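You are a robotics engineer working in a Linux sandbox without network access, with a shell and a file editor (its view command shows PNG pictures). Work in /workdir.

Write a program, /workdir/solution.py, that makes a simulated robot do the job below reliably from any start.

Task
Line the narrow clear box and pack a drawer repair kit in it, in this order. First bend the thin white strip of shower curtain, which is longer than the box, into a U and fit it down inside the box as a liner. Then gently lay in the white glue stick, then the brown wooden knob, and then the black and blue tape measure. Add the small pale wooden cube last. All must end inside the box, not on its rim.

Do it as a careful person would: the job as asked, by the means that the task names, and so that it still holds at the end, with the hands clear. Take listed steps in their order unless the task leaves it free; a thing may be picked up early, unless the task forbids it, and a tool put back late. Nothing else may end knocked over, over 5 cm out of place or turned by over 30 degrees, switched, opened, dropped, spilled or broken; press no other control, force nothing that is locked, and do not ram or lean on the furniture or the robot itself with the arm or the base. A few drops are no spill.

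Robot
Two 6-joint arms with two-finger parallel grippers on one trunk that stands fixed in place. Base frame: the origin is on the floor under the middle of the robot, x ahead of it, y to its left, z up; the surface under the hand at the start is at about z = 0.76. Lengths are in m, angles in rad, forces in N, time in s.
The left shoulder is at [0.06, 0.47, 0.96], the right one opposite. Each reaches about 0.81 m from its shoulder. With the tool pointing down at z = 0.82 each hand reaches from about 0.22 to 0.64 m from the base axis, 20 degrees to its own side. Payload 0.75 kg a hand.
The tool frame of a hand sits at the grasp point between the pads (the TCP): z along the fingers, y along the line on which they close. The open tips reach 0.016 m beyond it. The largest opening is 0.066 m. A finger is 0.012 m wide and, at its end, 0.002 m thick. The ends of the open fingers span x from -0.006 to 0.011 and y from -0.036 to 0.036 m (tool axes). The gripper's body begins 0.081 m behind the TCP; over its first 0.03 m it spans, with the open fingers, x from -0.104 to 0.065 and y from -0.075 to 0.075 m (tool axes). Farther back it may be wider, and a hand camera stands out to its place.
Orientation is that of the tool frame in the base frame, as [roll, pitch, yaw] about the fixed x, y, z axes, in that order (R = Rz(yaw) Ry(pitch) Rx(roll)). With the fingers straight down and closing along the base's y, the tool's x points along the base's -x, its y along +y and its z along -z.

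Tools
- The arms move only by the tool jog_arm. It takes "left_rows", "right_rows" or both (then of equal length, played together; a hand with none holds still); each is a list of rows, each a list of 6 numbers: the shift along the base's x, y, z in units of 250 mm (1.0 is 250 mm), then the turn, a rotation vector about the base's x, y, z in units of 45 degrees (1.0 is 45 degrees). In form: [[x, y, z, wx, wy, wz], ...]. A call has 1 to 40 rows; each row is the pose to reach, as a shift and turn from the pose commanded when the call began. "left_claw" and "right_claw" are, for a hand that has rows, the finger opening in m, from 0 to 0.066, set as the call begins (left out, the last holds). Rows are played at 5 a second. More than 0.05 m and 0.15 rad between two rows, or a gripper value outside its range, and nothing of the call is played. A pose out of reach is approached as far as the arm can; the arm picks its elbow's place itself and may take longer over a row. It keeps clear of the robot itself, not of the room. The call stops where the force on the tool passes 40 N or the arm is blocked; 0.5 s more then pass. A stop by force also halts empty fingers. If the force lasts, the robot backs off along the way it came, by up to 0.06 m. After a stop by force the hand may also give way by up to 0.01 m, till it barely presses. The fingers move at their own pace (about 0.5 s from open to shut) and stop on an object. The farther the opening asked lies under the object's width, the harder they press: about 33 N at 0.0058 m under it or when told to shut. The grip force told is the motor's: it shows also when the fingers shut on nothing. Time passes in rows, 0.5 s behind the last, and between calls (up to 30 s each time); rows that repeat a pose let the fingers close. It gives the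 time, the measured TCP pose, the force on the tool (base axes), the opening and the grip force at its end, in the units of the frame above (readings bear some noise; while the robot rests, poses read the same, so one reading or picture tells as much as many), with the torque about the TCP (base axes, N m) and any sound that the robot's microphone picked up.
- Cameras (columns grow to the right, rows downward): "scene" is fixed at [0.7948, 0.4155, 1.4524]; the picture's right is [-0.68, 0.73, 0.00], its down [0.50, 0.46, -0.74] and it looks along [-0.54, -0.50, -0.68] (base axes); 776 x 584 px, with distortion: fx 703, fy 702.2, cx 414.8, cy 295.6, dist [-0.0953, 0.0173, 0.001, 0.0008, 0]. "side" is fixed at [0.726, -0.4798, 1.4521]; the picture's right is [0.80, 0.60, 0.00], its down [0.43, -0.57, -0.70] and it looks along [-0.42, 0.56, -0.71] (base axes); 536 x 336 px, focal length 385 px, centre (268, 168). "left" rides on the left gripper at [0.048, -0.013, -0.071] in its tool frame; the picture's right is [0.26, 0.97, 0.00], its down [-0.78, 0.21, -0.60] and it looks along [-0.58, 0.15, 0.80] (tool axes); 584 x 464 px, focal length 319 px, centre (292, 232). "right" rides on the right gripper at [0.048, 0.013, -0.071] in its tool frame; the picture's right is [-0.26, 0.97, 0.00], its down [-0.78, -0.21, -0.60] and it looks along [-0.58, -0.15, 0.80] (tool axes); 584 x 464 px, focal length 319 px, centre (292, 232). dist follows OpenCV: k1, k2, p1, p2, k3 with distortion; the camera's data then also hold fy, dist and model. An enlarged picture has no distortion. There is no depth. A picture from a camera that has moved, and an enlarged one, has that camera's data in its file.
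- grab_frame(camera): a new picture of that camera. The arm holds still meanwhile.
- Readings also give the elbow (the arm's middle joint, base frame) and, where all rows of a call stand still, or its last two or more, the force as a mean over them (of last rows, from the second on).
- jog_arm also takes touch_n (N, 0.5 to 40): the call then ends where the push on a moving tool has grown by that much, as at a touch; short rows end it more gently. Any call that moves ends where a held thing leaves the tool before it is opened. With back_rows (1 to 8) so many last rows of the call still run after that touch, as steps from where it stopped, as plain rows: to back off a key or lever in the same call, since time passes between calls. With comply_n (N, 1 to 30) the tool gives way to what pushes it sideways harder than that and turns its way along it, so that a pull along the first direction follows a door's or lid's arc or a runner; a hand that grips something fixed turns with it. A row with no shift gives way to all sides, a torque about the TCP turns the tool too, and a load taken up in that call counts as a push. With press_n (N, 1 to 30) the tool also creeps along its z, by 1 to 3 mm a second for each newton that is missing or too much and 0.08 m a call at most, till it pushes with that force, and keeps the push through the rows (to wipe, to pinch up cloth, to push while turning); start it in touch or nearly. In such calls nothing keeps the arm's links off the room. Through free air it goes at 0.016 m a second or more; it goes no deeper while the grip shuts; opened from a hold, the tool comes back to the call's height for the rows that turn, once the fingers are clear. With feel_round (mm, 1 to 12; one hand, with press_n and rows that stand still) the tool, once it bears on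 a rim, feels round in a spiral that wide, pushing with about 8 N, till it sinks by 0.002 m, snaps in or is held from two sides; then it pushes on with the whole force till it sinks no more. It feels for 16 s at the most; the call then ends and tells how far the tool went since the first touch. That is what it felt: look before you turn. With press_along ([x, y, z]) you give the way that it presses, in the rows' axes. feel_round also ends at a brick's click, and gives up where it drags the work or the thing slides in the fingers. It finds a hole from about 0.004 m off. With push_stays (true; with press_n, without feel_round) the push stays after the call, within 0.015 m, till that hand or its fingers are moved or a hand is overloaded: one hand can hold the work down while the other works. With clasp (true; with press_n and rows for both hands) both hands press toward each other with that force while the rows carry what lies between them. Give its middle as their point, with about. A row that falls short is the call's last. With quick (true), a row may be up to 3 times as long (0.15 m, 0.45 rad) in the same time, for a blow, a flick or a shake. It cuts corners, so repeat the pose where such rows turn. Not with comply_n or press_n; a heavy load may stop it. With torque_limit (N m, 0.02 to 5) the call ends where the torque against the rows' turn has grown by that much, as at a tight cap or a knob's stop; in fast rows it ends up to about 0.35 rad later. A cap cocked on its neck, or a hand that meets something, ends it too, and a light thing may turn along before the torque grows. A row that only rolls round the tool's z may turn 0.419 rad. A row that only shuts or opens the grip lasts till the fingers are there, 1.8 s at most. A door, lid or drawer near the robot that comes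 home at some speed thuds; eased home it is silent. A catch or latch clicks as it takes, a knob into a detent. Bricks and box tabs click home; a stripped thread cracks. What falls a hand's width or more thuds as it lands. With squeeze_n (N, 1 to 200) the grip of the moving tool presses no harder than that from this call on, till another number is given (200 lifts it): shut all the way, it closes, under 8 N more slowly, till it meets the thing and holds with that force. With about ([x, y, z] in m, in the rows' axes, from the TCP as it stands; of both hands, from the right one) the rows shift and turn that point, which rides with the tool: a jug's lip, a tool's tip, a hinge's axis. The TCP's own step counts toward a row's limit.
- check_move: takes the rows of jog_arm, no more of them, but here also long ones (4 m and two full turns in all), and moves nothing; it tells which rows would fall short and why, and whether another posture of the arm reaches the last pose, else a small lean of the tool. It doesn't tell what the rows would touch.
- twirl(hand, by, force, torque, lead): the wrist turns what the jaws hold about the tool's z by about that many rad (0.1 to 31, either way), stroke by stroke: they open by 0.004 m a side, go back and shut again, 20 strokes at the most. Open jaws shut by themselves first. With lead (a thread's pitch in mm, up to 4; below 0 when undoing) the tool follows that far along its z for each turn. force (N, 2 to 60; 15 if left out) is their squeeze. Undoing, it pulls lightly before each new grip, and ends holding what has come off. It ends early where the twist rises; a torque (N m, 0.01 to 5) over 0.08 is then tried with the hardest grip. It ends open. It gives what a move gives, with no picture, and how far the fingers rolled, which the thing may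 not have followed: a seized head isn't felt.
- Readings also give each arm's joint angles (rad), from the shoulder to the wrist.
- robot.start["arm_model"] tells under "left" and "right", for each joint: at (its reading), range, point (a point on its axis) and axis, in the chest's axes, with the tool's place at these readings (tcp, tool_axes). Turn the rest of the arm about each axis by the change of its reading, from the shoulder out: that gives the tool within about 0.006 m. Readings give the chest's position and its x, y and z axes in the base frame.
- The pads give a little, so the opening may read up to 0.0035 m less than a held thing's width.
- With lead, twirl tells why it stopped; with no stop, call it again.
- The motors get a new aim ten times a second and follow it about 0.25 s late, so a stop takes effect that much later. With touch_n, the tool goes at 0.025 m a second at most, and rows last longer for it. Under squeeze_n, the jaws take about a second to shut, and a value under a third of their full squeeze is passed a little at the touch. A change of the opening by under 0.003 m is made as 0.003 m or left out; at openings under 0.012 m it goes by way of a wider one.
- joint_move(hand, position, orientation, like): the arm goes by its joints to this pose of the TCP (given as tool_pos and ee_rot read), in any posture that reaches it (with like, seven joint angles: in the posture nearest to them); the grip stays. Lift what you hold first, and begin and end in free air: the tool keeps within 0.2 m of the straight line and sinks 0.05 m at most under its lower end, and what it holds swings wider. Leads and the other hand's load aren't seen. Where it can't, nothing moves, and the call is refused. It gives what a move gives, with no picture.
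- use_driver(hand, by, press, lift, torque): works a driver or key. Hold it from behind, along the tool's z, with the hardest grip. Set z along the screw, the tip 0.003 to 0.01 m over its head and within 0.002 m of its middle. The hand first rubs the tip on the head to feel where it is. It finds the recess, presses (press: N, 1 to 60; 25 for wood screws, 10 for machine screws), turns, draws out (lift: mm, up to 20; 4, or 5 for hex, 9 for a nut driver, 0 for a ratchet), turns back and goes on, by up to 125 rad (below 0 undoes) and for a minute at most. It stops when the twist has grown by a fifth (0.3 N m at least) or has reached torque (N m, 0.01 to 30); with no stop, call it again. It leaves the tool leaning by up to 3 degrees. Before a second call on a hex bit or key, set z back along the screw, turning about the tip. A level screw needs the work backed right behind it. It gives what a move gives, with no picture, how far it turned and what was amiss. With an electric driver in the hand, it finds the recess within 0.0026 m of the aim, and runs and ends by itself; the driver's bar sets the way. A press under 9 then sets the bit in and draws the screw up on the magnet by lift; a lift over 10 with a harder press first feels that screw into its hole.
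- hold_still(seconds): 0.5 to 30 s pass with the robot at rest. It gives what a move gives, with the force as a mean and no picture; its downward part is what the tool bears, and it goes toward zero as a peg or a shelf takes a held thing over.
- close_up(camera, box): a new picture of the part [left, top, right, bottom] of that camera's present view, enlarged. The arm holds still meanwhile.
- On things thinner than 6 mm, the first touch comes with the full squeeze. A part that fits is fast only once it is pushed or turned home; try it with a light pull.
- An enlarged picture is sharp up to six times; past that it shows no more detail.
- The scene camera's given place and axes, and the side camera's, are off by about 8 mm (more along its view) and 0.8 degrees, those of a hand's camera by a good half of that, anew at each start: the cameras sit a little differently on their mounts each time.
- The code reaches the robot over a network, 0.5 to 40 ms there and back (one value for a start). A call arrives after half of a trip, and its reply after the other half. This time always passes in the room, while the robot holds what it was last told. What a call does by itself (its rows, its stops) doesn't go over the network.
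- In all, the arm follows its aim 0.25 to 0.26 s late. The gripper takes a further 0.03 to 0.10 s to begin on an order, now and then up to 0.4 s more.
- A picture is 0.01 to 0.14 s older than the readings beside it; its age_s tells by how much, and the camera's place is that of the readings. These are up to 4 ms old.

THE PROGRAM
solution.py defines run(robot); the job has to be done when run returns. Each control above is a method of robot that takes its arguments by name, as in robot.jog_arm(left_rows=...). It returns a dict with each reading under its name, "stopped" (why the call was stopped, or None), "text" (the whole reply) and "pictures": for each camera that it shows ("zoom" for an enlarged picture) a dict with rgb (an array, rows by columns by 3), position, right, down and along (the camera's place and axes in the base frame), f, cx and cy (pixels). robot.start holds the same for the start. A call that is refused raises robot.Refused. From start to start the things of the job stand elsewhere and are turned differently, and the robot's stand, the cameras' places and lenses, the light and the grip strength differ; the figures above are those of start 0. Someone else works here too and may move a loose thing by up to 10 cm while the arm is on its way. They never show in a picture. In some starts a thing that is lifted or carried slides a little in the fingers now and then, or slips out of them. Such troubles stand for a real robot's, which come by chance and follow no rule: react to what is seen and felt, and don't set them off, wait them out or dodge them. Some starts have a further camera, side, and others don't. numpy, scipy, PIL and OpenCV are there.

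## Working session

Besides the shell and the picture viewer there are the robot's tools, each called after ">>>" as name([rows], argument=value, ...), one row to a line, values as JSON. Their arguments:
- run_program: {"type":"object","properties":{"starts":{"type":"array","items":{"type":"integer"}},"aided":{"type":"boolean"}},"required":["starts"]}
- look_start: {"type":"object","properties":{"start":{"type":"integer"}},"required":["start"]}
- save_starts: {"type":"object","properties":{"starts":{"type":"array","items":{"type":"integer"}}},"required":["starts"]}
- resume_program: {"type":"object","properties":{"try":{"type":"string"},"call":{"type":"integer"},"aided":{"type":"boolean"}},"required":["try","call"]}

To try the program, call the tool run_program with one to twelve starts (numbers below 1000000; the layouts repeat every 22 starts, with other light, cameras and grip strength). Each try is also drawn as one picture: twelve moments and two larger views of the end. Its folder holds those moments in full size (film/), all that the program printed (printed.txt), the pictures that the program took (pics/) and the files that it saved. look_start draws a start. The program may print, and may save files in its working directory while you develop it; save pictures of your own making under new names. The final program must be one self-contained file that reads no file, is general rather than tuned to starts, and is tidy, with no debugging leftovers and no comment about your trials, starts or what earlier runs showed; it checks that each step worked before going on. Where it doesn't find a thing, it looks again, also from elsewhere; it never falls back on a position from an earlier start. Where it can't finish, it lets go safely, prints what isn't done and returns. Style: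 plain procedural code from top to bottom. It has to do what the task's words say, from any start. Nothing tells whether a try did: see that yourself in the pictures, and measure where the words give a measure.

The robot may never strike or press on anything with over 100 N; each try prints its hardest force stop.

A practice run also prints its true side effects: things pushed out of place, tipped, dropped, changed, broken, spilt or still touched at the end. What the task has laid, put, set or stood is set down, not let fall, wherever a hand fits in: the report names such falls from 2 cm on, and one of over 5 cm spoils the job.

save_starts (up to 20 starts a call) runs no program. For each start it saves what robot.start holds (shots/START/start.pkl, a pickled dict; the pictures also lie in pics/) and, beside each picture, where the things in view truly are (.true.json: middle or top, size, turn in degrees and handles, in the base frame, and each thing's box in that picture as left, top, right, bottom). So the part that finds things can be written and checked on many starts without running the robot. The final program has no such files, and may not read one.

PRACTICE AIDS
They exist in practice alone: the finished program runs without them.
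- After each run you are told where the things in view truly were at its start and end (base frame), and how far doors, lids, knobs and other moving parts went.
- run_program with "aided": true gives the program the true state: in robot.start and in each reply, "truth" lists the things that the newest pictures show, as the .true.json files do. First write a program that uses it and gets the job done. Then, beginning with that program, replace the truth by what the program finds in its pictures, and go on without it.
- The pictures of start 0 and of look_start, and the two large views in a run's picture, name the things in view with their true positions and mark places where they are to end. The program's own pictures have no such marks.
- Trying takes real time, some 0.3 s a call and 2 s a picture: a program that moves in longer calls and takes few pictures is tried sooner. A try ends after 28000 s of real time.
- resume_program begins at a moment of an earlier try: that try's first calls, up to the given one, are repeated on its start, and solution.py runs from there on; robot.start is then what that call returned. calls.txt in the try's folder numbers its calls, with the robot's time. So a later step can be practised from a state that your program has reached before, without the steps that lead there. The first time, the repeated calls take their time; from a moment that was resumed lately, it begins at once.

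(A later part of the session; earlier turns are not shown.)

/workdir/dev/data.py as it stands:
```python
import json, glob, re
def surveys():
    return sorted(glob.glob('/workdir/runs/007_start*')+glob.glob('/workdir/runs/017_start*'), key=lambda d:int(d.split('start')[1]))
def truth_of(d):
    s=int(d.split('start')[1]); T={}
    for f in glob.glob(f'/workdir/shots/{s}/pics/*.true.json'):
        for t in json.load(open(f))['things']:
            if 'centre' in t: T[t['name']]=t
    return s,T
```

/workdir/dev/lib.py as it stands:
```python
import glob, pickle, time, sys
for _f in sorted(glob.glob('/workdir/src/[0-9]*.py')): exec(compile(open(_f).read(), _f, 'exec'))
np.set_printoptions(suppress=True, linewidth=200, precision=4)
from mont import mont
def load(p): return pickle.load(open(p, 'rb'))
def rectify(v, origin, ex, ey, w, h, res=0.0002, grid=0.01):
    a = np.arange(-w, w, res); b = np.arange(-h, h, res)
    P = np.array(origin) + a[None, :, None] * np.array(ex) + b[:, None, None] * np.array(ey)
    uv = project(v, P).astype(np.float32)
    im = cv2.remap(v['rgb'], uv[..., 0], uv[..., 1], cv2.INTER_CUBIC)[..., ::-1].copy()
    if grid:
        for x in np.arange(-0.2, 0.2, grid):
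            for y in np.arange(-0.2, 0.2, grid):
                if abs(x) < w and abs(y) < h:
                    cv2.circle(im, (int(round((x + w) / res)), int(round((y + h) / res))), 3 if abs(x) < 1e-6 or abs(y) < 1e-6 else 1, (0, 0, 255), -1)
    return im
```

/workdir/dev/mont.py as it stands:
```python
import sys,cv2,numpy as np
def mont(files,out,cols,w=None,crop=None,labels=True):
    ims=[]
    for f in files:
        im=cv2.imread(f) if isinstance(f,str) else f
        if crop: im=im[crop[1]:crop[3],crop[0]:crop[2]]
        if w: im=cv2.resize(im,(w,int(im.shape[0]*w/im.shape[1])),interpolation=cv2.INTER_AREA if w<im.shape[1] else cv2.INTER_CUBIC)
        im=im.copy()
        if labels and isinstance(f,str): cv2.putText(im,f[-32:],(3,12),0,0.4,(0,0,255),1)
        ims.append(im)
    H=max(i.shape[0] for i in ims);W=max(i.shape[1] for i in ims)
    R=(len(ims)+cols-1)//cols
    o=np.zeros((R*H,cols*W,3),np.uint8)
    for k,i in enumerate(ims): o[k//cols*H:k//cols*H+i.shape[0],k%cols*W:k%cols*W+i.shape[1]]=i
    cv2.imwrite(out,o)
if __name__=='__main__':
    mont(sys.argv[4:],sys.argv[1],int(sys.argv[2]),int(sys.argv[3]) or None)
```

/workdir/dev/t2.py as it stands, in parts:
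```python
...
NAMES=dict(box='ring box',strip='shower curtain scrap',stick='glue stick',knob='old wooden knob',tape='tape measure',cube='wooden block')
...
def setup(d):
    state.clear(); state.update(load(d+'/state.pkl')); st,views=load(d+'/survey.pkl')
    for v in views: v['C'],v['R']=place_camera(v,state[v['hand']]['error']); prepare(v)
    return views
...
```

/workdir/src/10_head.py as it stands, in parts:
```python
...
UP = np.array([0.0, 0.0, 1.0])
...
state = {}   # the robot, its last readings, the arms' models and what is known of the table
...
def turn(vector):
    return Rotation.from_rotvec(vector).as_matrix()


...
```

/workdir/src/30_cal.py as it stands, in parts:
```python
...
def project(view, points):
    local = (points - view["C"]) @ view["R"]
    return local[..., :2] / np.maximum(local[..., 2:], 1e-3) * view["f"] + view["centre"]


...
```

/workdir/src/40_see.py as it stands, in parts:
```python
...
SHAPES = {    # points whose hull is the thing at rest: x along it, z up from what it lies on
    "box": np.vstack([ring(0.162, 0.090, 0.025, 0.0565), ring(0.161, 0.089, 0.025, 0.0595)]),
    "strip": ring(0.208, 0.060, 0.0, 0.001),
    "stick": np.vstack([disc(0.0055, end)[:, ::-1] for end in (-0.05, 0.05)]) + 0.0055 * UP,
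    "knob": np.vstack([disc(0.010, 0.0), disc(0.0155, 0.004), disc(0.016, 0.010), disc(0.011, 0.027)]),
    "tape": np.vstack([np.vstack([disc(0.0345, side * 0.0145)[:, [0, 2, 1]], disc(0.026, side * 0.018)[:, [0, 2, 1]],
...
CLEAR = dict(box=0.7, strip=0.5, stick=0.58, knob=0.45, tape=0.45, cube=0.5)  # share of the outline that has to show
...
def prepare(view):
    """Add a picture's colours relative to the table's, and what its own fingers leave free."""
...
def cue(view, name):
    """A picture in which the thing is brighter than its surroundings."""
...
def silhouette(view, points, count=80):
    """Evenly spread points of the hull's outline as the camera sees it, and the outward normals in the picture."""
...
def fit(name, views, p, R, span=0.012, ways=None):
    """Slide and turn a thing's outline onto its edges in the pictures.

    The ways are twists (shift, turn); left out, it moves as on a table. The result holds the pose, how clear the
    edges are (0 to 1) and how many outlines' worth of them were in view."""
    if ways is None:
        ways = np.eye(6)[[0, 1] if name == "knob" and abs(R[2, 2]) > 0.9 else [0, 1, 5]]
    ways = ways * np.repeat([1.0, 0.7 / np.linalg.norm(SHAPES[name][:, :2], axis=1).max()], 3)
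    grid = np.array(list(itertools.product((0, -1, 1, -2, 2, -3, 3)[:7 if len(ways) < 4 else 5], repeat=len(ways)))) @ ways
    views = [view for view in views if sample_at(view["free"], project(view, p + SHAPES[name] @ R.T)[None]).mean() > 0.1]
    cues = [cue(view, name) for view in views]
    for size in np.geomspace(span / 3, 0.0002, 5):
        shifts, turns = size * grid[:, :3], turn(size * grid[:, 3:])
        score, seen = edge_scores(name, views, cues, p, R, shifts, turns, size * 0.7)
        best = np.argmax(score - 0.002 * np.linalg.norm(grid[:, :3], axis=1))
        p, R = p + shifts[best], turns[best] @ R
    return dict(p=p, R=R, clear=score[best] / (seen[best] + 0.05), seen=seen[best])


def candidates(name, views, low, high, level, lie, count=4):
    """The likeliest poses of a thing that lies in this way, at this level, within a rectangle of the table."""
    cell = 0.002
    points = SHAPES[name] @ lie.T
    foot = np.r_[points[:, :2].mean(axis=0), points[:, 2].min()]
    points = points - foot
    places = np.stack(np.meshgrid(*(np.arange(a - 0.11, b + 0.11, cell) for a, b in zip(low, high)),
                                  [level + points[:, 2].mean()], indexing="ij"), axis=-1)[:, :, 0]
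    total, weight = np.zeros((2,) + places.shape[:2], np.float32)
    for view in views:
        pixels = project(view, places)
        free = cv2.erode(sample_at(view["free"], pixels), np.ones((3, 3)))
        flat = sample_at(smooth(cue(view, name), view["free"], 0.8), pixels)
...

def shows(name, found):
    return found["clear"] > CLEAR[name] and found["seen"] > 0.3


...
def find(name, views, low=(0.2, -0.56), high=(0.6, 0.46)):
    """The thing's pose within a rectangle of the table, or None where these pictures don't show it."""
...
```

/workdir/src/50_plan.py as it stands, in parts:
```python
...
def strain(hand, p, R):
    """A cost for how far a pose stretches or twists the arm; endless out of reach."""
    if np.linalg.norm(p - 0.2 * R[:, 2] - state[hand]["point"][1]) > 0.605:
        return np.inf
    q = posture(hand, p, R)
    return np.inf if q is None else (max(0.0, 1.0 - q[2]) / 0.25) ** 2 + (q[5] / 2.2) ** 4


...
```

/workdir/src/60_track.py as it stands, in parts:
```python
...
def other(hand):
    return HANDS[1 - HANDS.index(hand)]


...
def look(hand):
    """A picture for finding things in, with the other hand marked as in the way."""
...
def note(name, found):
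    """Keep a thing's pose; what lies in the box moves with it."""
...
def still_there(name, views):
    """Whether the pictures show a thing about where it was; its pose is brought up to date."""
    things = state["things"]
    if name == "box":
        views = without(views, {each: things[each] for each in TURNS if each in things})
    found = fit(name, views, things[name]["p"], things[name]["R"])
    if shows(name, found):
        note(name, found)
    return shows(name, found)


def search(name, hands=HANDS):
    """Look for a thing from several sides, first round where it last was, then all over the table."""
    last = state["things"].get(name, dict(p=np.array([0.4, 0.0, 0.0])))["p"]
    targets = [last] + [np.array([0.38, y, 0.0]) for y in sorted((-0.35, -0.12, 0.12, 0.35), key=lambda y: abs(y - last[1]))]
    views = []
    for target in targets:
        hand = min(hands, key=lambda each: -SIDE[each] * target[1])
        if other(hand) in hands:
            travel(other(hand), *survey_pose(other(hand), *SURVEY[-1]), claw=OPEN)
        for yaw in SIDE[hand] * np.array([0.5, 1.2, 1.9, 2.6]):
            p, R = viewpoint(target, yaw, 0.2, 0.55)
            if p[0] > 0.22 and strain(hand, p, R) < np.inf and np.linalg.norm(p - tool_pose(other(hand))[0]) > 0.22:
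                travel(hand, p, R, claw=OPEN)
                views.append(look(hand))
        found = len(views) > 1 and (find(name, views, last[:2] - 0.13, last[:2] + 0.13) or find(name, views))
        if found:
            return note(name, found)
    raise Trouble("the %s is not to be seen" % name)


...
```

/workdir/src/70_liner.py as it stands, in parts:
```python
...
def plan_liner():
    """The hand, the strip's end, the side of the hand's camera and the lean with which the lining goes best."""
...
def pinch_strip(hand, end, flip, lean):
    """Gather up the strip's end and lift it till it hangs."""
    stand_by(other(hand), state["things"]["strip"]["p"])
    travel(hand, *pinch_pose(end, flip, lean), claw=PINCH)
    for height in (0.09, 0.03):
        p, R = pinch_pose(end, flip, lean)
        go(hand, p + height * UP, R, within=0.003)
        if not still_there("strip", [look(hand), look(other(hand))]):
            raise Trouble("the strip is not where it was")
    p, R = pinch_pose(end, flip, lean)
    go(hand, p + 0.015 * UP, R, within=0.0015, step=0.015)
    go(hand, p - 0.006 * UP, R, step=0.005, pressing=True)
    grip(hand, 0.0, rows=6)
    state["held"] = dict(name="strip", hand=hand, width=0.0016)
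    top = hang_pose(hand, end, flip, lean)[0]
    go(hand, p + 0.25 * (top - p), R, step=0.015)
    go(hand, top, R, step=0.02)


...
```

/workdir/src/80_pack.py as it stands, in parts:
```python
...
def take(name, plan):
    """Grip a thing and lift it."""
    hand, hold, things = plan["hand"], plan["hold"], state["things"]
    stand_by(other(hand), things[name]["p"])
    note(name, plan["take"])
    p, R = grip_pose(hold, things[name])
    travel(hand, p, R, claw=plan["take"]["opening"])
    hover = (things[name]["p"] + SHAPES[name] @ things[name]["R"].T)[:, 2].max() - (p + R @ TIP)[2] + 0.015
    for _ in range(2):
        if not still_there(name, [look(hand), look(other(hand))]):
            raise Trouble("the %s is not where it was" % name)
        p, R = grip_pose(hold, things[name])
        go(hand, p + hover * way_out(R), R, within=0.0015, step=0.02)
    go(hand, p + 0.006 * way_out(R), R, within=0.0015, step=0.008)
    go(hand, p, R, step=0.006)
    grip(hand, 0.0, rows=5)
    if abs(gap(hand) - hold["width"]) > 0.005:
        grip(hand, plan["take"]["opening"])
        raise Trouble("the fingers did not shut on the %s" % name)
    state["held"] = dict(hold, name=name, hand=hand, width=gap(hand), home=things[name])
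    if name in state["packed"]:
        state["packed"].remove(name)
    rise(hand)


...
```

>>> run_program(starts=[1,2,4,8,12,16], aided=true)

```text
start 1: the program ran to its end; ended at 238 s after 195 calls; force stops 0; side effects: none; picture: runs/023_start1/film.png
truly, at the start (base frame, m): shower curtain scrap middle [0.37, -0.2, 0.761], its own corners [[0.264, -0.178, 0.76], [0.268, -0.238, 0.76], [0.476, -0.222, 0.76], [0.472, -0.162, 0.76]], 100% lying open; ring box top [0.4, 0.0, 0.764], turned -90.0 degrees; glue stick middle [0.28, 0.0, 0.774], turned 0.0 degrees; old wooden knob middle [0.28, 0.208, 0.773], turned 29.0 degrees; tape measure middle [0.42, 0.253, 0.793], turned -13.0 degrees; wooden block middle [0.287, -0.392, 0.772], turned 116.0 degrees; ring box middle [0.4, 0.0, 0.79], turned -90.0 degrees; trial board middle [0.28, 0.0, 0.764], turned -90.0 degrees; clear gem middle [0.528, 0.063, 0.767], turned -137.0 degrees; clear gem middle [0.536, 0.088, 0.767], turned 154.0 degrees; gem cluster middle [0.524, -0.178, 0.763], turned -15.0 degrees; clear gem middle [0.549, 0.047, 0.767], turned -8.0 degrees; white dish middle [0.555, 0.075, 0.773], turned -90.0 degrees; gem cluster middle [0.552, -0.116, 0.763], turned -70.0 degrees; clear gem middle [0.557, 0.071, 0.767], turned -133.0 degrees; black gem middle [0.532, 0.205, 0.767], turned 67.0 degrees
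truly, at the end (base frame, m): shower curtain scrap middle [0.395, -0.192, 0.761], its own corners [[0.291, -0.168, 0.76], [0.294, -0.228, 0.76], [0.49, -0.205, 0.767], [0.493, -0.174, 0.768]], 97% lying open; ring box top [0.4, 0.0, 0.764], turned -90.0 degrees; glue stick middle [0.28, 0.0, 0.774], turned 0.0 degrees; old wooden knob middle [0.28, 0.208, 0.773], turned 29.0 degrees; tape measure middle [0.42, 0.253, 0.793], turned -13.0 degrees; wooden block middle [0.287, -0.392, 0.772], turned 116.0 degrees; ring box middle [0.4, 0.0, 0.79], turned -90.0 degrees; gem cluster middle [0.524, -0.178, 0.763], turned -15.0 degrees; trial board middle [0.28, 0.0, 0.764], turned -90.0 degrees; gem cluster middle [0.537, -0.337, 0.763], turned 40.0 degrees; gem cluster middle [0.552, -0.116, 0.763], turned -70.0 degrees; gem cluster middle [0.562, -0.396, 0.763], turned -82.0 degrees; green dish middle [0.555, 0.375, 0.773], turned -90.0 degrees; orange gem middle [0.53, 0.242, 0.767], turned 91.0 degrees; black gem middle [0.532, 0.205, 0.767], turned 67.0 degrees; black gem middle [0.552, 0.231, 0.767], turned -136.0 degrees
t))
         ~~~~^^^^^^^^^^^^
  File "solution.py", line 1124, in run
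    line_box()
    ~~~~~~~~^^
  File "solution.py", line 1192, in f
    r = g(*a, **k)
  File "solution.py", line 980, in line_box
    raise Trouble("the strip could not be taken")
<run_path>.Trouble: the strip could not be taken

start 2: the program ran to its end; ended at 173 s after 143 calls; force stops 0; side effects: curtain scrap is still touched; picture: runs/023_start2/film.png
truly, at the start (base frame, m): shower curtain scrap middle [0.37, -0.2, 0.761], its own corners [[0.264, -0.178, 0.76], [0.268, -0.238, 0.76], [0.476, -0.222, 0.76], [0.472, -0.162, 0.76]], 100% lying open; ring box top [0.407, 0.002, 0.764], turned -97.0 degrees; glue stick middle [0.28, 0.0, 0.774], turned 0.0 degrees; old wooden knob middle [0.307, 0.18, 0.773], turned 177.0 degrees; tape measure middle [0.407, 0.311, 0.793], turned 20.0 degrees; wooden block middle [0.342, -0.266, 0.772], turned 161.0 degrees; ring box middle [0.407, 0.002, 0.79], turned -97.0 degrees; trial board middle [0.28, 0.0, 0.764], turned -90.0 degrees; gem cluster middle [0.524, -0.178, 0.763], turned -15.0 degrees; gem cluster middle [0.552, -0.116, 0.763], turned -70.0 degrees; clear gem middle [0.528, 0.063, 0.767], turned -137.0 degrees; clear gem middle [0.536, 0.088, 0.767], turned 155.0 degrees; black gem middle [0.532, 0.205, 0.767], turned 67.0 degrees; white dish middle [0.555, 0.075, 0.773], turned -90.0 degrees; clear gem middle [0.549, 0.047, 0.767], turned -8.0 degrees; clear gem middle [0.557, 0.071, 0.767], turned -133.0 degrees
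truly, at the end (base frame, m): shower curtain scrap middle [0.369, -0.161, 0.942], its own corners [[0.405, -0.169, 0.845], [0.349, -0.151, 0.841], [0.334, -0.176, 1.007], [0.377, -0.177, 0.989]], 11% lying open; ring box top [0.407, 0.002, 0.764], turned -97.0 degrees; glue stick middle [0.28, 0.0, 0.774], turned 0.0 degrees; old wooden knob middle [0.307, 0.18, 0.773], turned 177.0 degrees; tape measure middle [0.407, 0.311, 0.793], turned 20.0 degrees; wooden block middle [0.342, -0.266, 0.772], turned 161.0 degrees; ring box middle [0.407, 0.002, 0.79], turned -97.0 degrees; gem cluster middle [0.524, -0.178, 0.763], turned -15.0 degrees; green dish middle [0.555, 0.375, 0.773], turned -90.0 degrees; trial board middle [0.28, 0.0, 0.764], turned -90.0 degrees; gem cluster middle [0.552, -0.116, 0.763], turned -70.0 degrees; orange gem middle [0.53, 0.242, 0.767], turned 91.0 degrees; gem cluster middle [0.537, -0.337, 0.763], turned 40.0 degrees; blue gem middle [0.563, 0.252, 0.767], turned -90.0 degrees; black gem middle [0.532, 0.205, 0.767], turned 67.0 degrees; black gem middle [0.552, 0.231, 0.767], turned -136.0 degrees
on.py", line 864, in find_box_again
    search("box", [other(hand)])
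    ~~~~~~^^^^^^^^^^^^^^^^^^^^^^
  File "solution.py", line 1192, in f
    r = g(*a, **k)
  File "solution.py", line 856, in search
    raise Trouble("the %s is not to be seen" % name)
<run_path>.Trouble: the box is not to be seen

start 4: the program ran to its end; ended at 169 s after 135 calls; force stops 0; side effects: none; picture: runs/023_start4/film.png
truly, at the start (base frame, m): shower curtain scrap middle [0.42, -0.25, 0.761], its own corners [[0.313, -0.228, 0.76], [0.318, -0.288, 0.76], [0.526, -0.272, 0.76], [0.522, -0.212, 0.76]], 100% lying open; ring box top [0.45, -0.05, 0.764], turned -90.0 degrees; glue stick middle [0.33, -0.05, 0.774], turned 0.0 degrees; old wooden knob middle [0.356, 0.239, 0.773], turned 145.0 degrees; tape measure middle [0.447, 0.085, 0.793], turned 90.0 degrees; wooden block middle [0.446, -0.483, 0.772], turned -96.0 degrees; ring box middle [0.45, -0.05, 0.79], turned -90.0 degrees; gem cluster middle [0.574, -0.228, 0.763], turned -15.0 degrees; trial board middle [0.33, -0.05, 0.764], turned -90.0 degrees; gem cluster middle [0.602, -0.166, 0.763], turned -70.0 degrees; gem cluster middle [0.587, -0.387, 0.763], turned 40.0 degrees; gem cluster middle [0.612, -0.446, 0.763], turned -82.0 degrees; clear gem middle [0.578, 0.013, 0.767], turned -137.0 degrees; clear gem middle [0.599, -0.003, 0.767], turned -8.0 degrees; clear gem middle [0.607, 0.021, 0.767], turned -133.0 degrees; clear gem middle [0.586, 0.038, 0.767], turned 154.0 degrees
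truly, at the end (base frame, m): shower curtain scrap middle [0.42, -0.25, 0.761], its own corners [[0.313, -0.228, 0.76], [0.318, -0.288, 0.76], [0.526, -0.272, 0.76], [0.522, -0.212, 0.76]], 100% lying open; ring box top [0.45, -0.05, 0.764], turned -90.0 degrees; glue stick middle [0.33, -0.05, 0.774], turned 0.0 degrees; old wooden knob middle [0.356, 0.239, 0.773], turned 145.0 degrees; tape measure middle [0.447, 0.085, 0.793], turned 90.0 degrees; wooden block middle [0.446, -0.483, 0.772], turned -96.0 degrees; ring box middle [0.45, -0.05, 0.79], turned -90.0 degrees; green dish middle [0.605, 0.325, 0.773], turned -90.0 degrees; orange gem middle [0.58, 0.192, 0.767], turned 91.0 degrees; gem cluster middle [0.587, -0.387, 0.763], turned 40.0 degrees; gem cluster middle [0.574, -0.228, 0.763], turned -15.0 degrees; trial board middle [0.33, -0.05, 0.764], turned -90.0 degrees; blue gem middle [0.613, 0.202, 0.767], turned -90.0 degrees; black gem middle [0.602, 0.181, 0.767], turned -136.0 degrees; black gem middle [0.582, 0.155, 0.767], turned 67.0 degrees; blue dish middle [0.605, 0.175, 0.773], turned -90.0 degrees
)
         ~~~~^^^^^^^^^^^^
  File "solution.py", line 1123, in run
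    search(name)
    ~~~~~~^^^^^^
  File "solution.py", line 1192, in f
    r = g(*a, **k)
  File "solution.py", line 856, in search
    raise Trouble("the %s is not to be seen" % name)
<run_path>.Trouble: the box is not to be seen

start 8: the program ran to its end; ended at 168 s after 135 calls; force stops 0; side effects: none; picture: runs/023_start8/film.png
truly, at the start (base frame, m): shower curtain scrap middle [0.37, -0.2, 0.761], its own corners [[0.264, -0.178, 0.76], [0.268, -0.238, 0.76], [0.476, -0.222, 0.76], [0.472, -0.162, 0.76]], 100% lying open; ring box top [0.408, -0.045, 0.764], turned 100.0 degrees; glue stick middle [0.28, 0.0, 0.774], turned 0.0 degrees; old wooden knob middle [0.315, 0.176, 0.773], turned 58.0 degrees; tape measure middle [0.443, 0.179, 0.793], turned -78.0 degrees; wooden block middle [0.354, -0.292, 0.772], turned 98.0 degrees; ring box middle [0.408, -0.045, 0.79], turned 100.0 degrees; trial board middle [0.28, 0.0, 0.764], turned -90.0 degrees; clear gem middle [0.528, 0.063, 0.767], turned -137.0 degrees; clear gem middle [0.536, 0.088, 0.767], turned 155.0 degrees; white dish middle [0.555, 0.075, 0.773], turned -90.0 degrees; clear gem middle [0.549, 0.047, 0.767], turned -8.0 degrees; clear gem middle [0.557, 0.071, 0.767], turned -133.0 degrees; black gem middle [0.532, 0.205, 0.767], turned 67.0 degrees; clear gem middle [0.564, 0.093, 0.767], turned -67.0 degrees; orange gem middle [0.53, 0.242, 0.767], turned 91.0 degrees
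truly, at the end (base frame, m): shower curtain scrap middle [0.37, -0.2, 0.761], its own corners [[0.264, -0.178, 0.76], [0.268, -0.238, 0.76], [0.476, -0.222, 0.76], [0.472, -0.162, 0.76]], 100% lying open; ring box top [0.408, -0.045, 0.764], turned 100.0 degrees; glue stick middle [0.28, 0.0, 0.774], turned 0.0 degrees; old wooden knob middle [0.315, 0.176, 0.773], turned 58.0 degrees; tape measure middle [0.443, 0.179, 0.793], turned -78.0 degrees; wooden block middle [0.354, -0.292, 0.772], turned 98.0 degrees; ring box middle [0.408, -0.045, 0.79], turned 100.0 degrees; green dish middle [0.555, 0.375, 0.773], turned -90.0 degrees; orange gem middle [0.53, 0.242, 0.767], turned 91.0 degrees; blue gem middle [0.563, 0.252, 0.767], turned -90.0 degrees; black gem middle [0.532, 0.205, 0.767], turned 67.0 degrees; black gem middle [0.552, 0.231, 0.767], turned -136.0 degrees; gem cluster middle [0.537, -0.337, 0.763], turned 40.0 degrees; blue dish middle [0.555, 0.225, 0.773], turned -90.0 degrees; orange gem middle [0.559, 0.209, 0.767], turned -83.0 degrees; black gem middle [0.579, 0.223, 0.767], turned 165.0 degrees
)
         ~~~~^^^^^^^^^^^^
  File "solution.py", line 1123, in run
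    search(name)
    ~~~~~~^^^^^^
  File "solution.py", line 1192, in f
    r = g(*a, **k)
  File "solution.py", line 856, in search
    raise Trouble("the %s is not to be seen" % name)
<run_path>.Trouble: the box is not to be seen

start 12: the program ran to its end; ended at 216 s after 181 calls; force stops 0; side effects: none; picture: runs/023_start12/film.png
truly, at the start (base frame, m): shower curtain scrap middle [0.42, -0.15, 0.761], its own corners [[0.314, -0.128, 0.76], [0.318, -0.188, 0.76], [0.526, -0.172, 0.76], [0.522, -0.112, 0.76]], 100% lying open; ring box top [0.463, 0.02, 0.764], turned 100.0 degrees; glue stick middle [0.33, 0.05, 0.774], turned 0.0 degrees; old wooden knob middle [0.331, 0.224, 0.773], turned -45.0 degrees; tape measure middle [0.412, 0.243, 0.793], turned 69.0 degrees; wooden block middle [0.45, -0.229, 0.772], turned 47.0 degrees; ring box middle [0.463, 0.02, 0.79], turned 100.0 degrees; trial board middle [0.33, 0.05, 0.764], turned -90.0 degrees; gem cluster middle [0.574, -0.128, 0.763], turned -15.0 degrees; gem cluster middle [0.602, -0.066, 0.763], turned -70.0 degrees; gem cluster middle [0.587, -0.287, 0.763], turned 40.0 degrees; clear gem middle [0.578, 0.113, 0.767], turned -137.0 degrees; clear gem middle [0.586, 0.138, 0.767], turned 155.0 degrees; black gem middle [0.582, 0.255, 0.767], turned 67.0 degrees; orange gem middle [0.58, 0.292, 0.767], turned 91.0 degrees; white dish middle [0.605, 0.125, 0.773], turned -90.0 degrees
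truly, at the end (base frame, m): shower curtain scrap middle [0.433, -0.149, 0.761], its own corners [[0.326, -0.129, 0.76], [0.332, -0.188, 0.76], [0.533, -0.17, 0.771], [0.534, -0.112, 0.761]], 100% lying open; ring box top [0.463, 0.02, 0.764], turned 100.0 degrees; glue stick middle [0.33, 0.05, 0.774], turned 0.0 degrees; old wooden knob middle [0.331, 0.224, 0.773], turned -45.0 degrees; tape measure middle [0.412, 0.243, 0.793], turned 69.0 degrees; wooden block middle [0.45, -0.229, 0.772], turned 47.0 degrees; ring box middle [0.463, 0.02, 0.79], turned 100.0 degrees; gem cluster middle [0.574, -0.128, 0.763], turned -15.0 degrees; trial board middle [0.33, 0.05, 0.764], turned -90.0 degrees; gem cluster middle [0.587, -0.287, 0.763], turned 40.0 degrees; gem cluster middle [0.602, -0.066, 0.763], turned -70.0 degrees; gem cluster middle [0.612, -0.345, 0.763], turned -82.0 degrees; orange gem middle [0.58, 0.292, 0.767], turned 91.0 degrees; black gem middle [0.582, 0.255, 0.767], turned 67.0 degrees; green dish middle [0.605, 0.425, 0.773], turned -90.0 degrees; black gem middle [0.602, 0.281, 0.767], turned -136.0 degrees
truly, parts that move: glue gun switch slides from 0 (shut) to 10 (open) mm: 0 at the start, 0 to 0 on the way, 0 at the end
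t))
         ~~~~^^^^^^^^^^^^
  File "solution.py", line 1124, in run
    line_box()
    ~~~~~~~~^^
  File "solution.py", line 1192, in f
    r = g(*a, **k)
  File "solution.py", line 980, in line_box
    raise Trouble("the strip could not be taken")
<run_path>.Trouble: the strip could not be taken

start 16: the program ran to its end; ended at 225 s after 177 calls; force stops 0; side effects: curtain scrap is still touched; picture: runs/023_start16/film.png
truly, at the start (base frame, m): shower curtain scrap middle [0.42, -0.15, 0.761], its own corners [[0.314, -0.128, 0.76], [0.318, -0.188, 0.76], [0.526, -0.172, 0.76], [0.522, -0.112, 0.76]], 100% lying open; ring box top [0.464, 0.084, 0.764], turned 84.0 degrees; glue stick middle [0.33, 0.05, 0.774], turned 0.0 degrees; old wooden knob middle [0.356, 0.228, 0.773], turned 144.0 degrees; tape measure middle [0.467, 0.341, 0.793], turned 160.0 degrees; wooden block middle [0.325, -0.266, 0.772], turned 86.0 degrees; ring box middle [0.464, 0.084, 0.79], turned 84.0 degrees; trial board middle [0.33, 0.05, 0.764], turned -90.0 degrees; gem cluster middle [0.574, -0.128, 0.763], turned -15.0 degrees; gem cluster middle [0.602, -0.066, 0.763], turned -70.0 degrees; gem cluster middle [0.587, -0.287, 0.763], turned 40.0 degrees; clear gem middle [0.578, 0.113, 0.767], turned -137.0 degrees; clear gem middle [0.599, 0.097, 0.767], turned -8.0 degrees; clear gem middle [0.586, 0.138, 0.767], turned 155.0 degrees; clear gem middle [0.607, 0.121, 0.767], turned -133.0 degrees; white dish middle [0.605, 0.125, 0.773], turned -90.0 degrees
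truly, at the end (base frame, m): shower curtain scrap middle [0.37, -0.118, 0.949], its own corners [[0.407, -0.135, 0.853], [0.356, -0.104, 0.847], [0.332, -0.13, 1.011], [0.367, -0.137, 1.004]], 14% lying open; ring box top [0.464, 0.084, 0.764], turned 84.0 degrees; glue stick middle [0.33, 0.05, 0.774], turned 0.0 degrees; old wooden knob middle [0.356, 0.228, 0.773], turned 144.0 degrees; tape measure middle [0.467, 0.341, 0.793], turned 160.0 degrees; wooden block middle [0.325, -0.266, 0.772], turned 86.0 degrees; ring box middle [0.464, 0.084, 0.79], turned 84.0 degrees; trial board middle [0.33, 0.05, 0.764], turned -90.0 degrees; gem cluster middle [0.574, -0.128, 0.763], turned -15.0 degrees; orange gem middle [0.58, 0.292, 0.767], turned 91.0 degrees; green dish middle [0.605, 0.425, 0.773], turned -90.0 degrees; gem cluster middle [0.602, -0.066, 0.763], turned -70.0 degrees; black gem middle [0.582, 0.255, 0.767], turned 67.0 degrees; gem cluster middle [0.587, -0.287, 0.763], turned 40.0 degrees; black gem middle [0.602, 0.281, 0.767], turned -136.0 degrees; blue gem middle [0.613, 0.302, 0.767], turned -90.0 degrees
on.py", line 864, in find_box_again
    search("box", [other(hand)])
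    ~~~~~~^^^^^^^^^^^^^^^^^^^^^^
  File "solution.py", line 1192, in f
    r = g(*a, **k)
  File "solution.py", line 856, in search
    raise Trouble("the %s is not to be seen" % name)
<run_path>.Trouble: the box is not to be seen
```

```bash
cd /workdir && python3 - <<'EOF'
s=open('src/40_see.py').read()
s=s.replace("foot = np.r_[points[:, :2].mean(axis=0), points[:, 2].min()]","foot = np.r_[points[:, :2].mean(axis=0), points[:, 2].min() - SHAPES[name][:, 2].min()]")
open('src/40_see.py','w').write(s)
EOF
for s in 1 12 2 16; do echo == $s; grep -E "grip|PLAN_LINER ->|find strip|fit strip|move r.* -0.00" -A0 runs/023_start$s/log.txt | cut -c1-140 | head -16; done; grep -A3 "grip r 0.0000" runs/023_start1/log.txt | cut -c1-120 | head -12
```

```text
== 1
find strip 24 (array([ 0.3689, -0.2053,  0.7592]), np.float64(3.7), np.float64(0.69), np.float64(8.9))
--
PLAN_LINER -> ('right', -1, 1, 0.2)
--
  fit strip [4, 5] [ 0.3698 -0.2038  0.7592] y3.6 moved [0.9 1.5 0. ] clear 0.78 seen 1.44
--
  fit strip [6, 7] [ 0.3698 -0.2038  0.7592] y3.4 moved [0. 0. 0.] clear 0.78 seen 1.25
--
  move r [ 0.452 -0.199 -0.006] err [4.6 2.3 8.7] 1.1 F [-6. -4. 14.] gap 0.0205 #97 
  grip r 0.0000 gap 0.0 #98
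--
  grip r 0.0200 gap 0.02 #100
--
find strip 4 (array([ 0.3502, -0.1988,  0.7592]), np.float64(2.0), np.float64(0.56), np.float64(3.6))
--
PLAN_LINER -> ('right', -1, 1, 0.2)
== 12
find strip 24 (array([ 0.4191, -0.1506,  0.7604]), np.float64(4.7), np.float64(0.69), np.float64(8.8))
--
PLAN_LINER -> ('right', -1, 1, 0.2)
--
  fit strip [1, 2] [ 0.4186 -0.1504  0.7604] y4.7 moved [-0.5  0.2  0. ] clear 0.57 seen 1.20
--
  fit strip [3, 4] [ 0.4191 -0.1495  0.7604] y4.3 moved [0.4 0.9 0. ] clear 0.43 seen 1.14
  grip r 0.0200 gap 0.0205 #86
--
find strip 4 (array([ 0.4189, -0.1501,  0.7604]), np.float64(4.8), np.float64(0.82), np.float64(3.5))
--
PLAN_LINER -> ('right', -1, 1, 0.2)
--
  fit strip [9, 10] [ 0.4184 -0.1501  0.7604] y4.6 moved [-0.4  0.   0. ] clear 0.67 seen 1.20
--
  fit strip [11, 12] [ 0.4186 -0.1492  0.7604] y4.1 moved [0.2 0.9 0. ] clear 0.37 seen 1.12
== 2
find strip 24 (array([ 0.3653, -0.1984,  0.7568]), np.float64(4.2), np.float64(0.56), np.float64(9.3))
--
PLAN_LINER -> ('right', -1, 1, 0.2)
--
  fit strip [4, 5] [ 0.3658 -0.198   0.7568] y4.9 moved [0.4 0.5 0. ] clear 0.80 seen 1.43
--
  fit strip [6, 7] [ 0.366  -0.198   0.7568] y4.2 moved [0.2 0.  0. ] clear 0.83 seen 1.25
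--
  move r [ 0.448 -0.192 -0.006] err [1.6 0.9 7.4] 1.1 F [ 0.  2. 12.] gap 0.0197 #102 
  grip r 0.0000 gap 0.0015 #103
== 16
find strip 24 (array([ 0.4218, -0.1489,  0.7592]), np.float64(4.2), np.float64(0.82), np.float64(10.8))
--
PLAN_LINER -> ('right', -1, 1, 0.35)
--
  fit strip [4, 5] [ 0.4222 -0.148   0.7592] y4.3 moved [0.4 0.9 0. ] clear 0.83 seen 1.40
--
  fit strip [6, 7] [ 0.4222 -0.1484  0.7592] y4.2 moved [ 0.  -0.4  0. ] clear 0.81 seen 1.34
--
  move r [ 0.504 -0.142 -0.005] err [3.8 1.8 9.8] 1.1 F [-12.  -6.  10.] gap 0.0199 #101 
  grip r 0.0000 gap 0.0007 #102
--
  grip r 0.0200 gap 0.0204 #104
--
find strip 4 (array([ 0.4301, -0.1563,  0.7592]), np.float64(10.2), np.float64(0.76), np.float64(3.7))
--
PLAN_LINER -> ('right', -1, 1, 0.35)
  grip r 0.0000 gap 0.0 #98
STOP call 99 stopped in row 4 (right hand): the held thing left the tool; the commanded pose is now the measured one | r
  move r [ 0.432 -0.2    0.065] err [ 11.3   3.5 -20.1] 0.7 F [-2. -0. -1.] gap 0.0 #99 stopped in row 4 (right hand): t
  grip r 0.0200 gap 0.02 #100
--
  grip r 0.0000 gap 0.0013 #157
  move r [ 0.444 -0.195  0.065] err [3.9 1.  3.4] 0.7 F [15.  8. -5.] gap 0.0003 #158 
  grip r 0.0200 gap 0.0203 #159
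SEARCH strip #159
```

```bash
cd /workdir && cat dev/ov.py; cat > dev/vv.py <<'EOF'
from lib import *
def getv(d,k):
    v=load('%s/v%03d.pkl'%(d,k)); free=np.unpackbits(v['free'])[:464*584].reshape(464,584).astype(np.float32)
    if 'table' not in state or state.get('dir')!=d: state.update(load(d+'/state.pkl')); state['dir']=d
    state['things']=v['things']; prepare(v); v['free']=free; return v
def show(v,names=(),stretch=False,things=None):
    im=v['rgb'][...,::-1].copy()
    if stretch: im=cv2.cvtColor((128+stretch*cue(v,'strip')).clip(0,255).astype(np.uint8),cv2.COLOR_GRAY2BGR)
    for n in names:
        t=(things or v['things'])[n]
        for q in project(v,silhouette(v,t['p']+SHAPES[n]@t['R'].T,40)[0]): cv2.circle(im,tuple(np.round(q).clip(-999,9999).astype(int).tolist()),1,(0,0,255),-1)
    return im
if __name__=='__main__':
    ims=[]
    for a in sys.argv[4:]:
        d,k=a.split(':'); v=getv('/workdir/runs/'+d,int(k)); ims.append(show(v,[n for n in sys.argv[2].split(',') if n],int(sys.argv[3])))
    mont(ims,'/tmp/m.png',int(sys.argv[1]),500 if int(sys.argv[1])<4 else 390)
EOF
cd dev; python3 vv.py 3 strip 400 023_start12:1 023_start12:3 023_start12:4 023_start1:8 023_start1:9 023_start1:10
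```

```text
def overlay(name, views, f, n=8, size=220, pad=1.5):
    out=[]
    for v in views:
        P=f['p']+SHAPES[name]@f['R'].T; px=project(v,P)
        if sample_at(v['free'],px[None]).mean()<0.6: continue
        c=px.mean(0); r=np.abs(px-c).max()*pad; s=size/(2*r)
        M=np.array([[s,0,size/2-s*c[0]],[0,s,size/2-s*c[1]]])
        a=cv2.warpAffine(v['rgb'][...,::-1],M,(size,size),flags=cv2.INTER_CUBIC)
        q=cue(v,name)
        if name in ('box','strip','stick'): q=0.5+(q-smooth(q,v['free'],10))*3
        b=cv2.cvtColor(cv2.warpAffine((q.clip(0,1)*255*(0.3+0.7*v['free'])).astype(np.uint8),M,(size,size)),cv2.COLOR_GRAY2BGR)
        pts,nr=silhouette(v,P)
        for p in project(v,pts)@M[:,:2].T+M[:,2]: cv2.circle(a,tuple(np.round(p).astype(int)),1,(0,0,255),-1); cv2.circle(b,tuple(np.round(p).astype(int)),1,(0,0,255),-1)
        out.append(np.vstack([a,b]))
    out=out[:n]; out+=[np.zeros((2*size,size,3),np.uint8)]*(n-len(out))
    return np.hstack(out)
```

View /tmp/m.png

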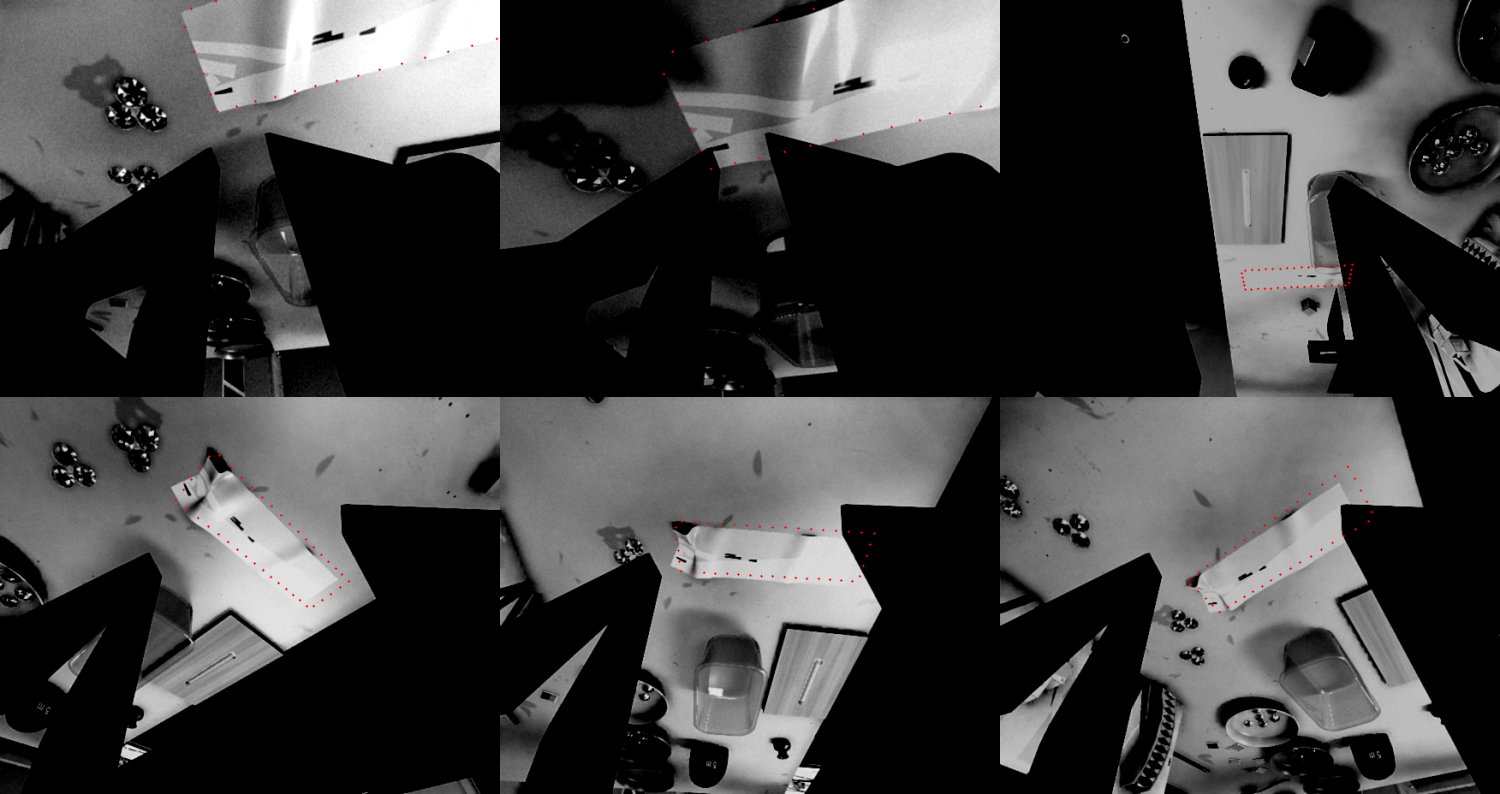

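```bash
cd /workdir && python3 - <<'EOF'
s=open('src/40_see.py').read()
s=s.replace("np.geomspace(span / 3, 0.0002, 5)","np.geomspace(span / 3, 0.0008 if name == \"strip\" else 0.0002, 5)")
open('src/40_see.py','w').write(s)
s=open('src/60_track.py').read()
s=s.replace('''    if shows(name, found):
        note(name, found)
    return shows(name, found)
''','''    there = shows(name, found, 0.75 if np.linalg.norm(found["p"] - things[name]["p"]) < 0.003 else 1.0)
    if there:
        note(name, found)
    return there
''')
open('src/60_track.py','w').write(s)
s=open('src/40_see.py').read()
s=s.replace('''def shows(name, found):
    return found["clear"] > CLEAR[name] and''','''def shows(name, found, share=1.0):
    return found["clear"] > share * CLEAR[name] and''')
open('src/40_see.py','w').write(s)
s=open('src/70_liner.py').read()
s=s.replace('still_there("strip", [look(hand), look(other(hand))])','still_there("strip", [look(hand)])')
s=s.replace('''strain(hand, p, R)
        if cost < best and room > 0:''','''strain(hand, p, R)
        cost += 30 * (p[0] > state["things"]["strip"]["p"][0])      # the near end lies flat and gathers best
        if cost < best and room > 0:''')
s=s.replace("p - 0.006 * UP, R, step=0.005","p - 0.007 * UP, R, step=0.005")
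open('src/70_liner.py','w').write(s)
s=open('src/80_pack.py').read()
s=s.replace('still_there(name, [look(hand), look(other(hand))])','still_there(name, [look(hand)])')
open('src/80_pack.py','w').write(s)
EOF
cat > dev/t8.py <<'EOF'
from t2 import *
for d in sorted(glob.glob('/workdir/runs/'+sys.argv[1]))[int(sys.argv[2])::2]:
    views=setup(d); s,T=truth_of('start%d'%(int(d.split('start')[1])%22)); o='%3d'%int(d.split('start')[1]); t0=time.time(); state['things']={}; state['packed']=[]
    for n in NAMES:
        f=find(n,views); t=T[NAMES[n]]
        if f: note(n,f); o+=' | %s %s z%.0f %s%.2f'%(n[:4],((f['p']-t['centre'])[:2]*1e3).round(0).astype(int),(f['p'][2]-state['table'])*1e3,'FALLEN ' if f['R'][2,2]<.9 else '',f['clear'])
        else: o+=' | %s NONE'%n
    print(o,'t%.0f'%(time.time()-t0),plan_liner(),flush=True)
EOF
cd dev; export OMP_NUM_THREADS=1; (python3 t8.py '023*' 0 > /tmp/a0 & python3 t8.py '023*' 1 > /tmp/a1; wait); cat /tmp/a0 /tmp/a1 | sort -n
cat > /tmp/a.py <<'EOF'
import sys; sys.path.insert(0,'/workdir/dev')
from vv import *
for d,ks in (('023_start1',(8,9,10,11)),('023_start16',(8,9,10,11))):
    V=[getv('/workdir/runs/'+d,k) for k in ks]; last=V[0]['things']['strip']['p']
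    f=find('strip',V,last[:2]-.13,last[:2]+.13); print(f and (f['p'],np.degrees(np.arctan2(f['R'][1,0],f['R'][0,0])),f['clear']), V[0]['truth']['shower curtain scrap']['own_corners'])
for d in ('023_start1','023_start12','023_start2','023_start16'):
  for k in range(1,13):
    try: v=getv('/workdir/runs/'+d,k)
    except: continue
    if v['hand']=='right' and v['gap']<0.03 and not v['held']:
        t=v['things']['strip']; f=fit('strip',[v],t['p'],t['R']); print(d,k,'%.2f %.2f'%(f['clear'],f['seen']),(f['p']-t['p']).round(4))
EOF
python3 /tmp/a.py
```

```text
  1 | box [ 2 -5] z0 0.97 | stri [-1 -5] z0 0.71 | stic [ 1 -4] z9 0.79 | knob [ 4 -4] z0 0.87 | tape [ 5 -5] z0 0.65 | cube [-3 -4] z0 0.84 t11 ('right', 1, 1, 0.35)
  2 | box [-4  1] z0 0.93 | stri [-5  2] z0 0.58 | stic [-4  1] z9 0.79 | knob [-4  0] z0 0.88 | tape [-4  0] z0 0.68 | cube [-4  2] z0 0.80 t11 ('right', 1, 1, 0.35)
  4 | box [ 2 -2] z0 0.95 | stri [ 0 -2] z0 0.75 | stic [ 1 -2] z9 0.89 | knob [ 3 -2] z0 0.87 | tape [ 3 -2] z0 0.69 | cube [ 0 -3] z0 0.88 t11 ('right', 1, 1, 0.35)
  8 | box [-2 -7] z0 0.97 | stri [-4 -6] z0 0.71 | stic [-2 -6] z9 0.79 | knob [ 1 -5] z0 0.89 | tape [ 1 -7] z0 0.78 | cube [-4 -6] z0 0.84 t12 ('right', 1, 1, 0.35)
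 12 | box [-2  0] z0 0.94 | stri [-1  0] z0 0.70 | stic [-3  0] z9 0.81 | knob [-3  0] z0 0.89 | tape [-2  1] z0 0.76 | cube [ 0 -1] z0 0.83 t11 ('right', 1, 1, 0.2)
 16 | box [2 1] z0 0.92 | stri [2 1] z0 0.84 | stic [2 1] z9 0.89 | knob [2 0] z0 0.91 | tape [3 1] z0 0.75 | cube [2 1] z0 0.82 t11 ('right', 1, 1, 0.35)
(array([ 0.3505, -0.1988,  0.7602]), np.float64(2.1449818217826255), np.float64(0.567917621574032)) [[0.279, -0.168, 0.76], [0.282, -0.228, 0.76], [0.478, -0.216, 0.767], [0.483, -0.169, 0.761]]
(array([ 0.4302, -0.1564,  0.7602]), np.float64(10.298744541086707), np.float64(0.7439977351633636)) [[0.321, -0.146, 0.76], [0.331, -0.205, 0.76], [0.53, -0.17, 0.765], [0.526, -0.113, 0.761]]
023_start1 4 0.69 0.44 [0.0008 0.0017 0.    ]
023_start1 6 0.72 0.31 [0. 0. 0.]
023_start1 12 0.59 0.43 [0. 0. 0.]
023_start12 1 0.66 0.47 [0.     0.0008 0.    ]
023_start12 3 0.73 0.43 [0.0008 0.0014 0.    ]
023_start12 9 0.67 0.47 [0. 0. 0.]
023_start12 11 0.73 0.40 [0.     0.0012 0.    ]
023_start2 4 0.59 0.42 [0.0004 0.0012 0.    ]
023_start2 6 0.69 0.32 [0.0008 0.0005 0.    ]
023_start16 4 0.66 0.40 [0.0008 0.0008 0.    ]
023_start16 6 0.73 0.39 [0. 0. 0.]
023_start16 12 0.38 0.39 [-0.0022  0.      0.    ]
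```

```bash
cd /workdir/dev && cat > /tmp/a.py <<'EOF'
import sys; sys.path.insert(0,'/workdir/dev')
from vv import *
from t2 import setup
d='023_start1'; V=[getv('/workdir/runs/'+d,k) for k in (8,9,10,11)]
for x in (0.35,0.365,0.38,0.395):
    f=fit('strip',V,np.array([x,-0.199,state['table']]),turn(0.04*UP)); print(x,f['p'],'%.2f %.2f'%(f['clear'],f['seen']))
last=V[0]['things']['strip']['p']
print([p for p,R in candidates('strip',V,last[:2]-.13,last[:2]+.13,state['table'],np.eye(3))])
views=setup('/workdir/runs/023_start2'); state['things']={}; f=find('strip',views); ims=[]
for v in views:
    g=fit('strip',[v],f['p'],f['R'],span=0.001)
    if g['seen']>0.6:
        print('%.2f'%g['clear'],end=' ')
        if len(ims)<4:
            c=project(v,f['p']).astype(int); im=np.hstack([show(v,['strip'],0,dict(strip=f)),show(v,[],600)])
            x0,y0=np.clip(c-[150,100],0,[584-300,464-200]); ims.append(np.vstack([im[y0:y0+200,x0:x0+300],im[y0:y0+200,584+x0:584+x0+300]]))
mont(ims,'/tmp/m.png',4,380)
EOF
python3 /tmp/a.py
```

```text
0.35 [ 0.35   -0.199   0.7602] 0.57 3.59
0.365 [ 0.3503 -0.199   0.7602] 0.57 3.59
0.38 [ 0.3828 -0.1976  0.7602] 0.55 3.74
0.395 [ 0.383  -0.1976  0.7602] 0.55 3.74
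[array([ 0.3258, -0.1978,  0.7602]), array([ 0.3838, -0.1978,  0.7602]), array([ 0.4058, -0.1958,  0.7602]), array([ 0.3478, -0.1978,  0.7602])]
0.04 0.89 0.90 0.60 0.91 0.09 
```

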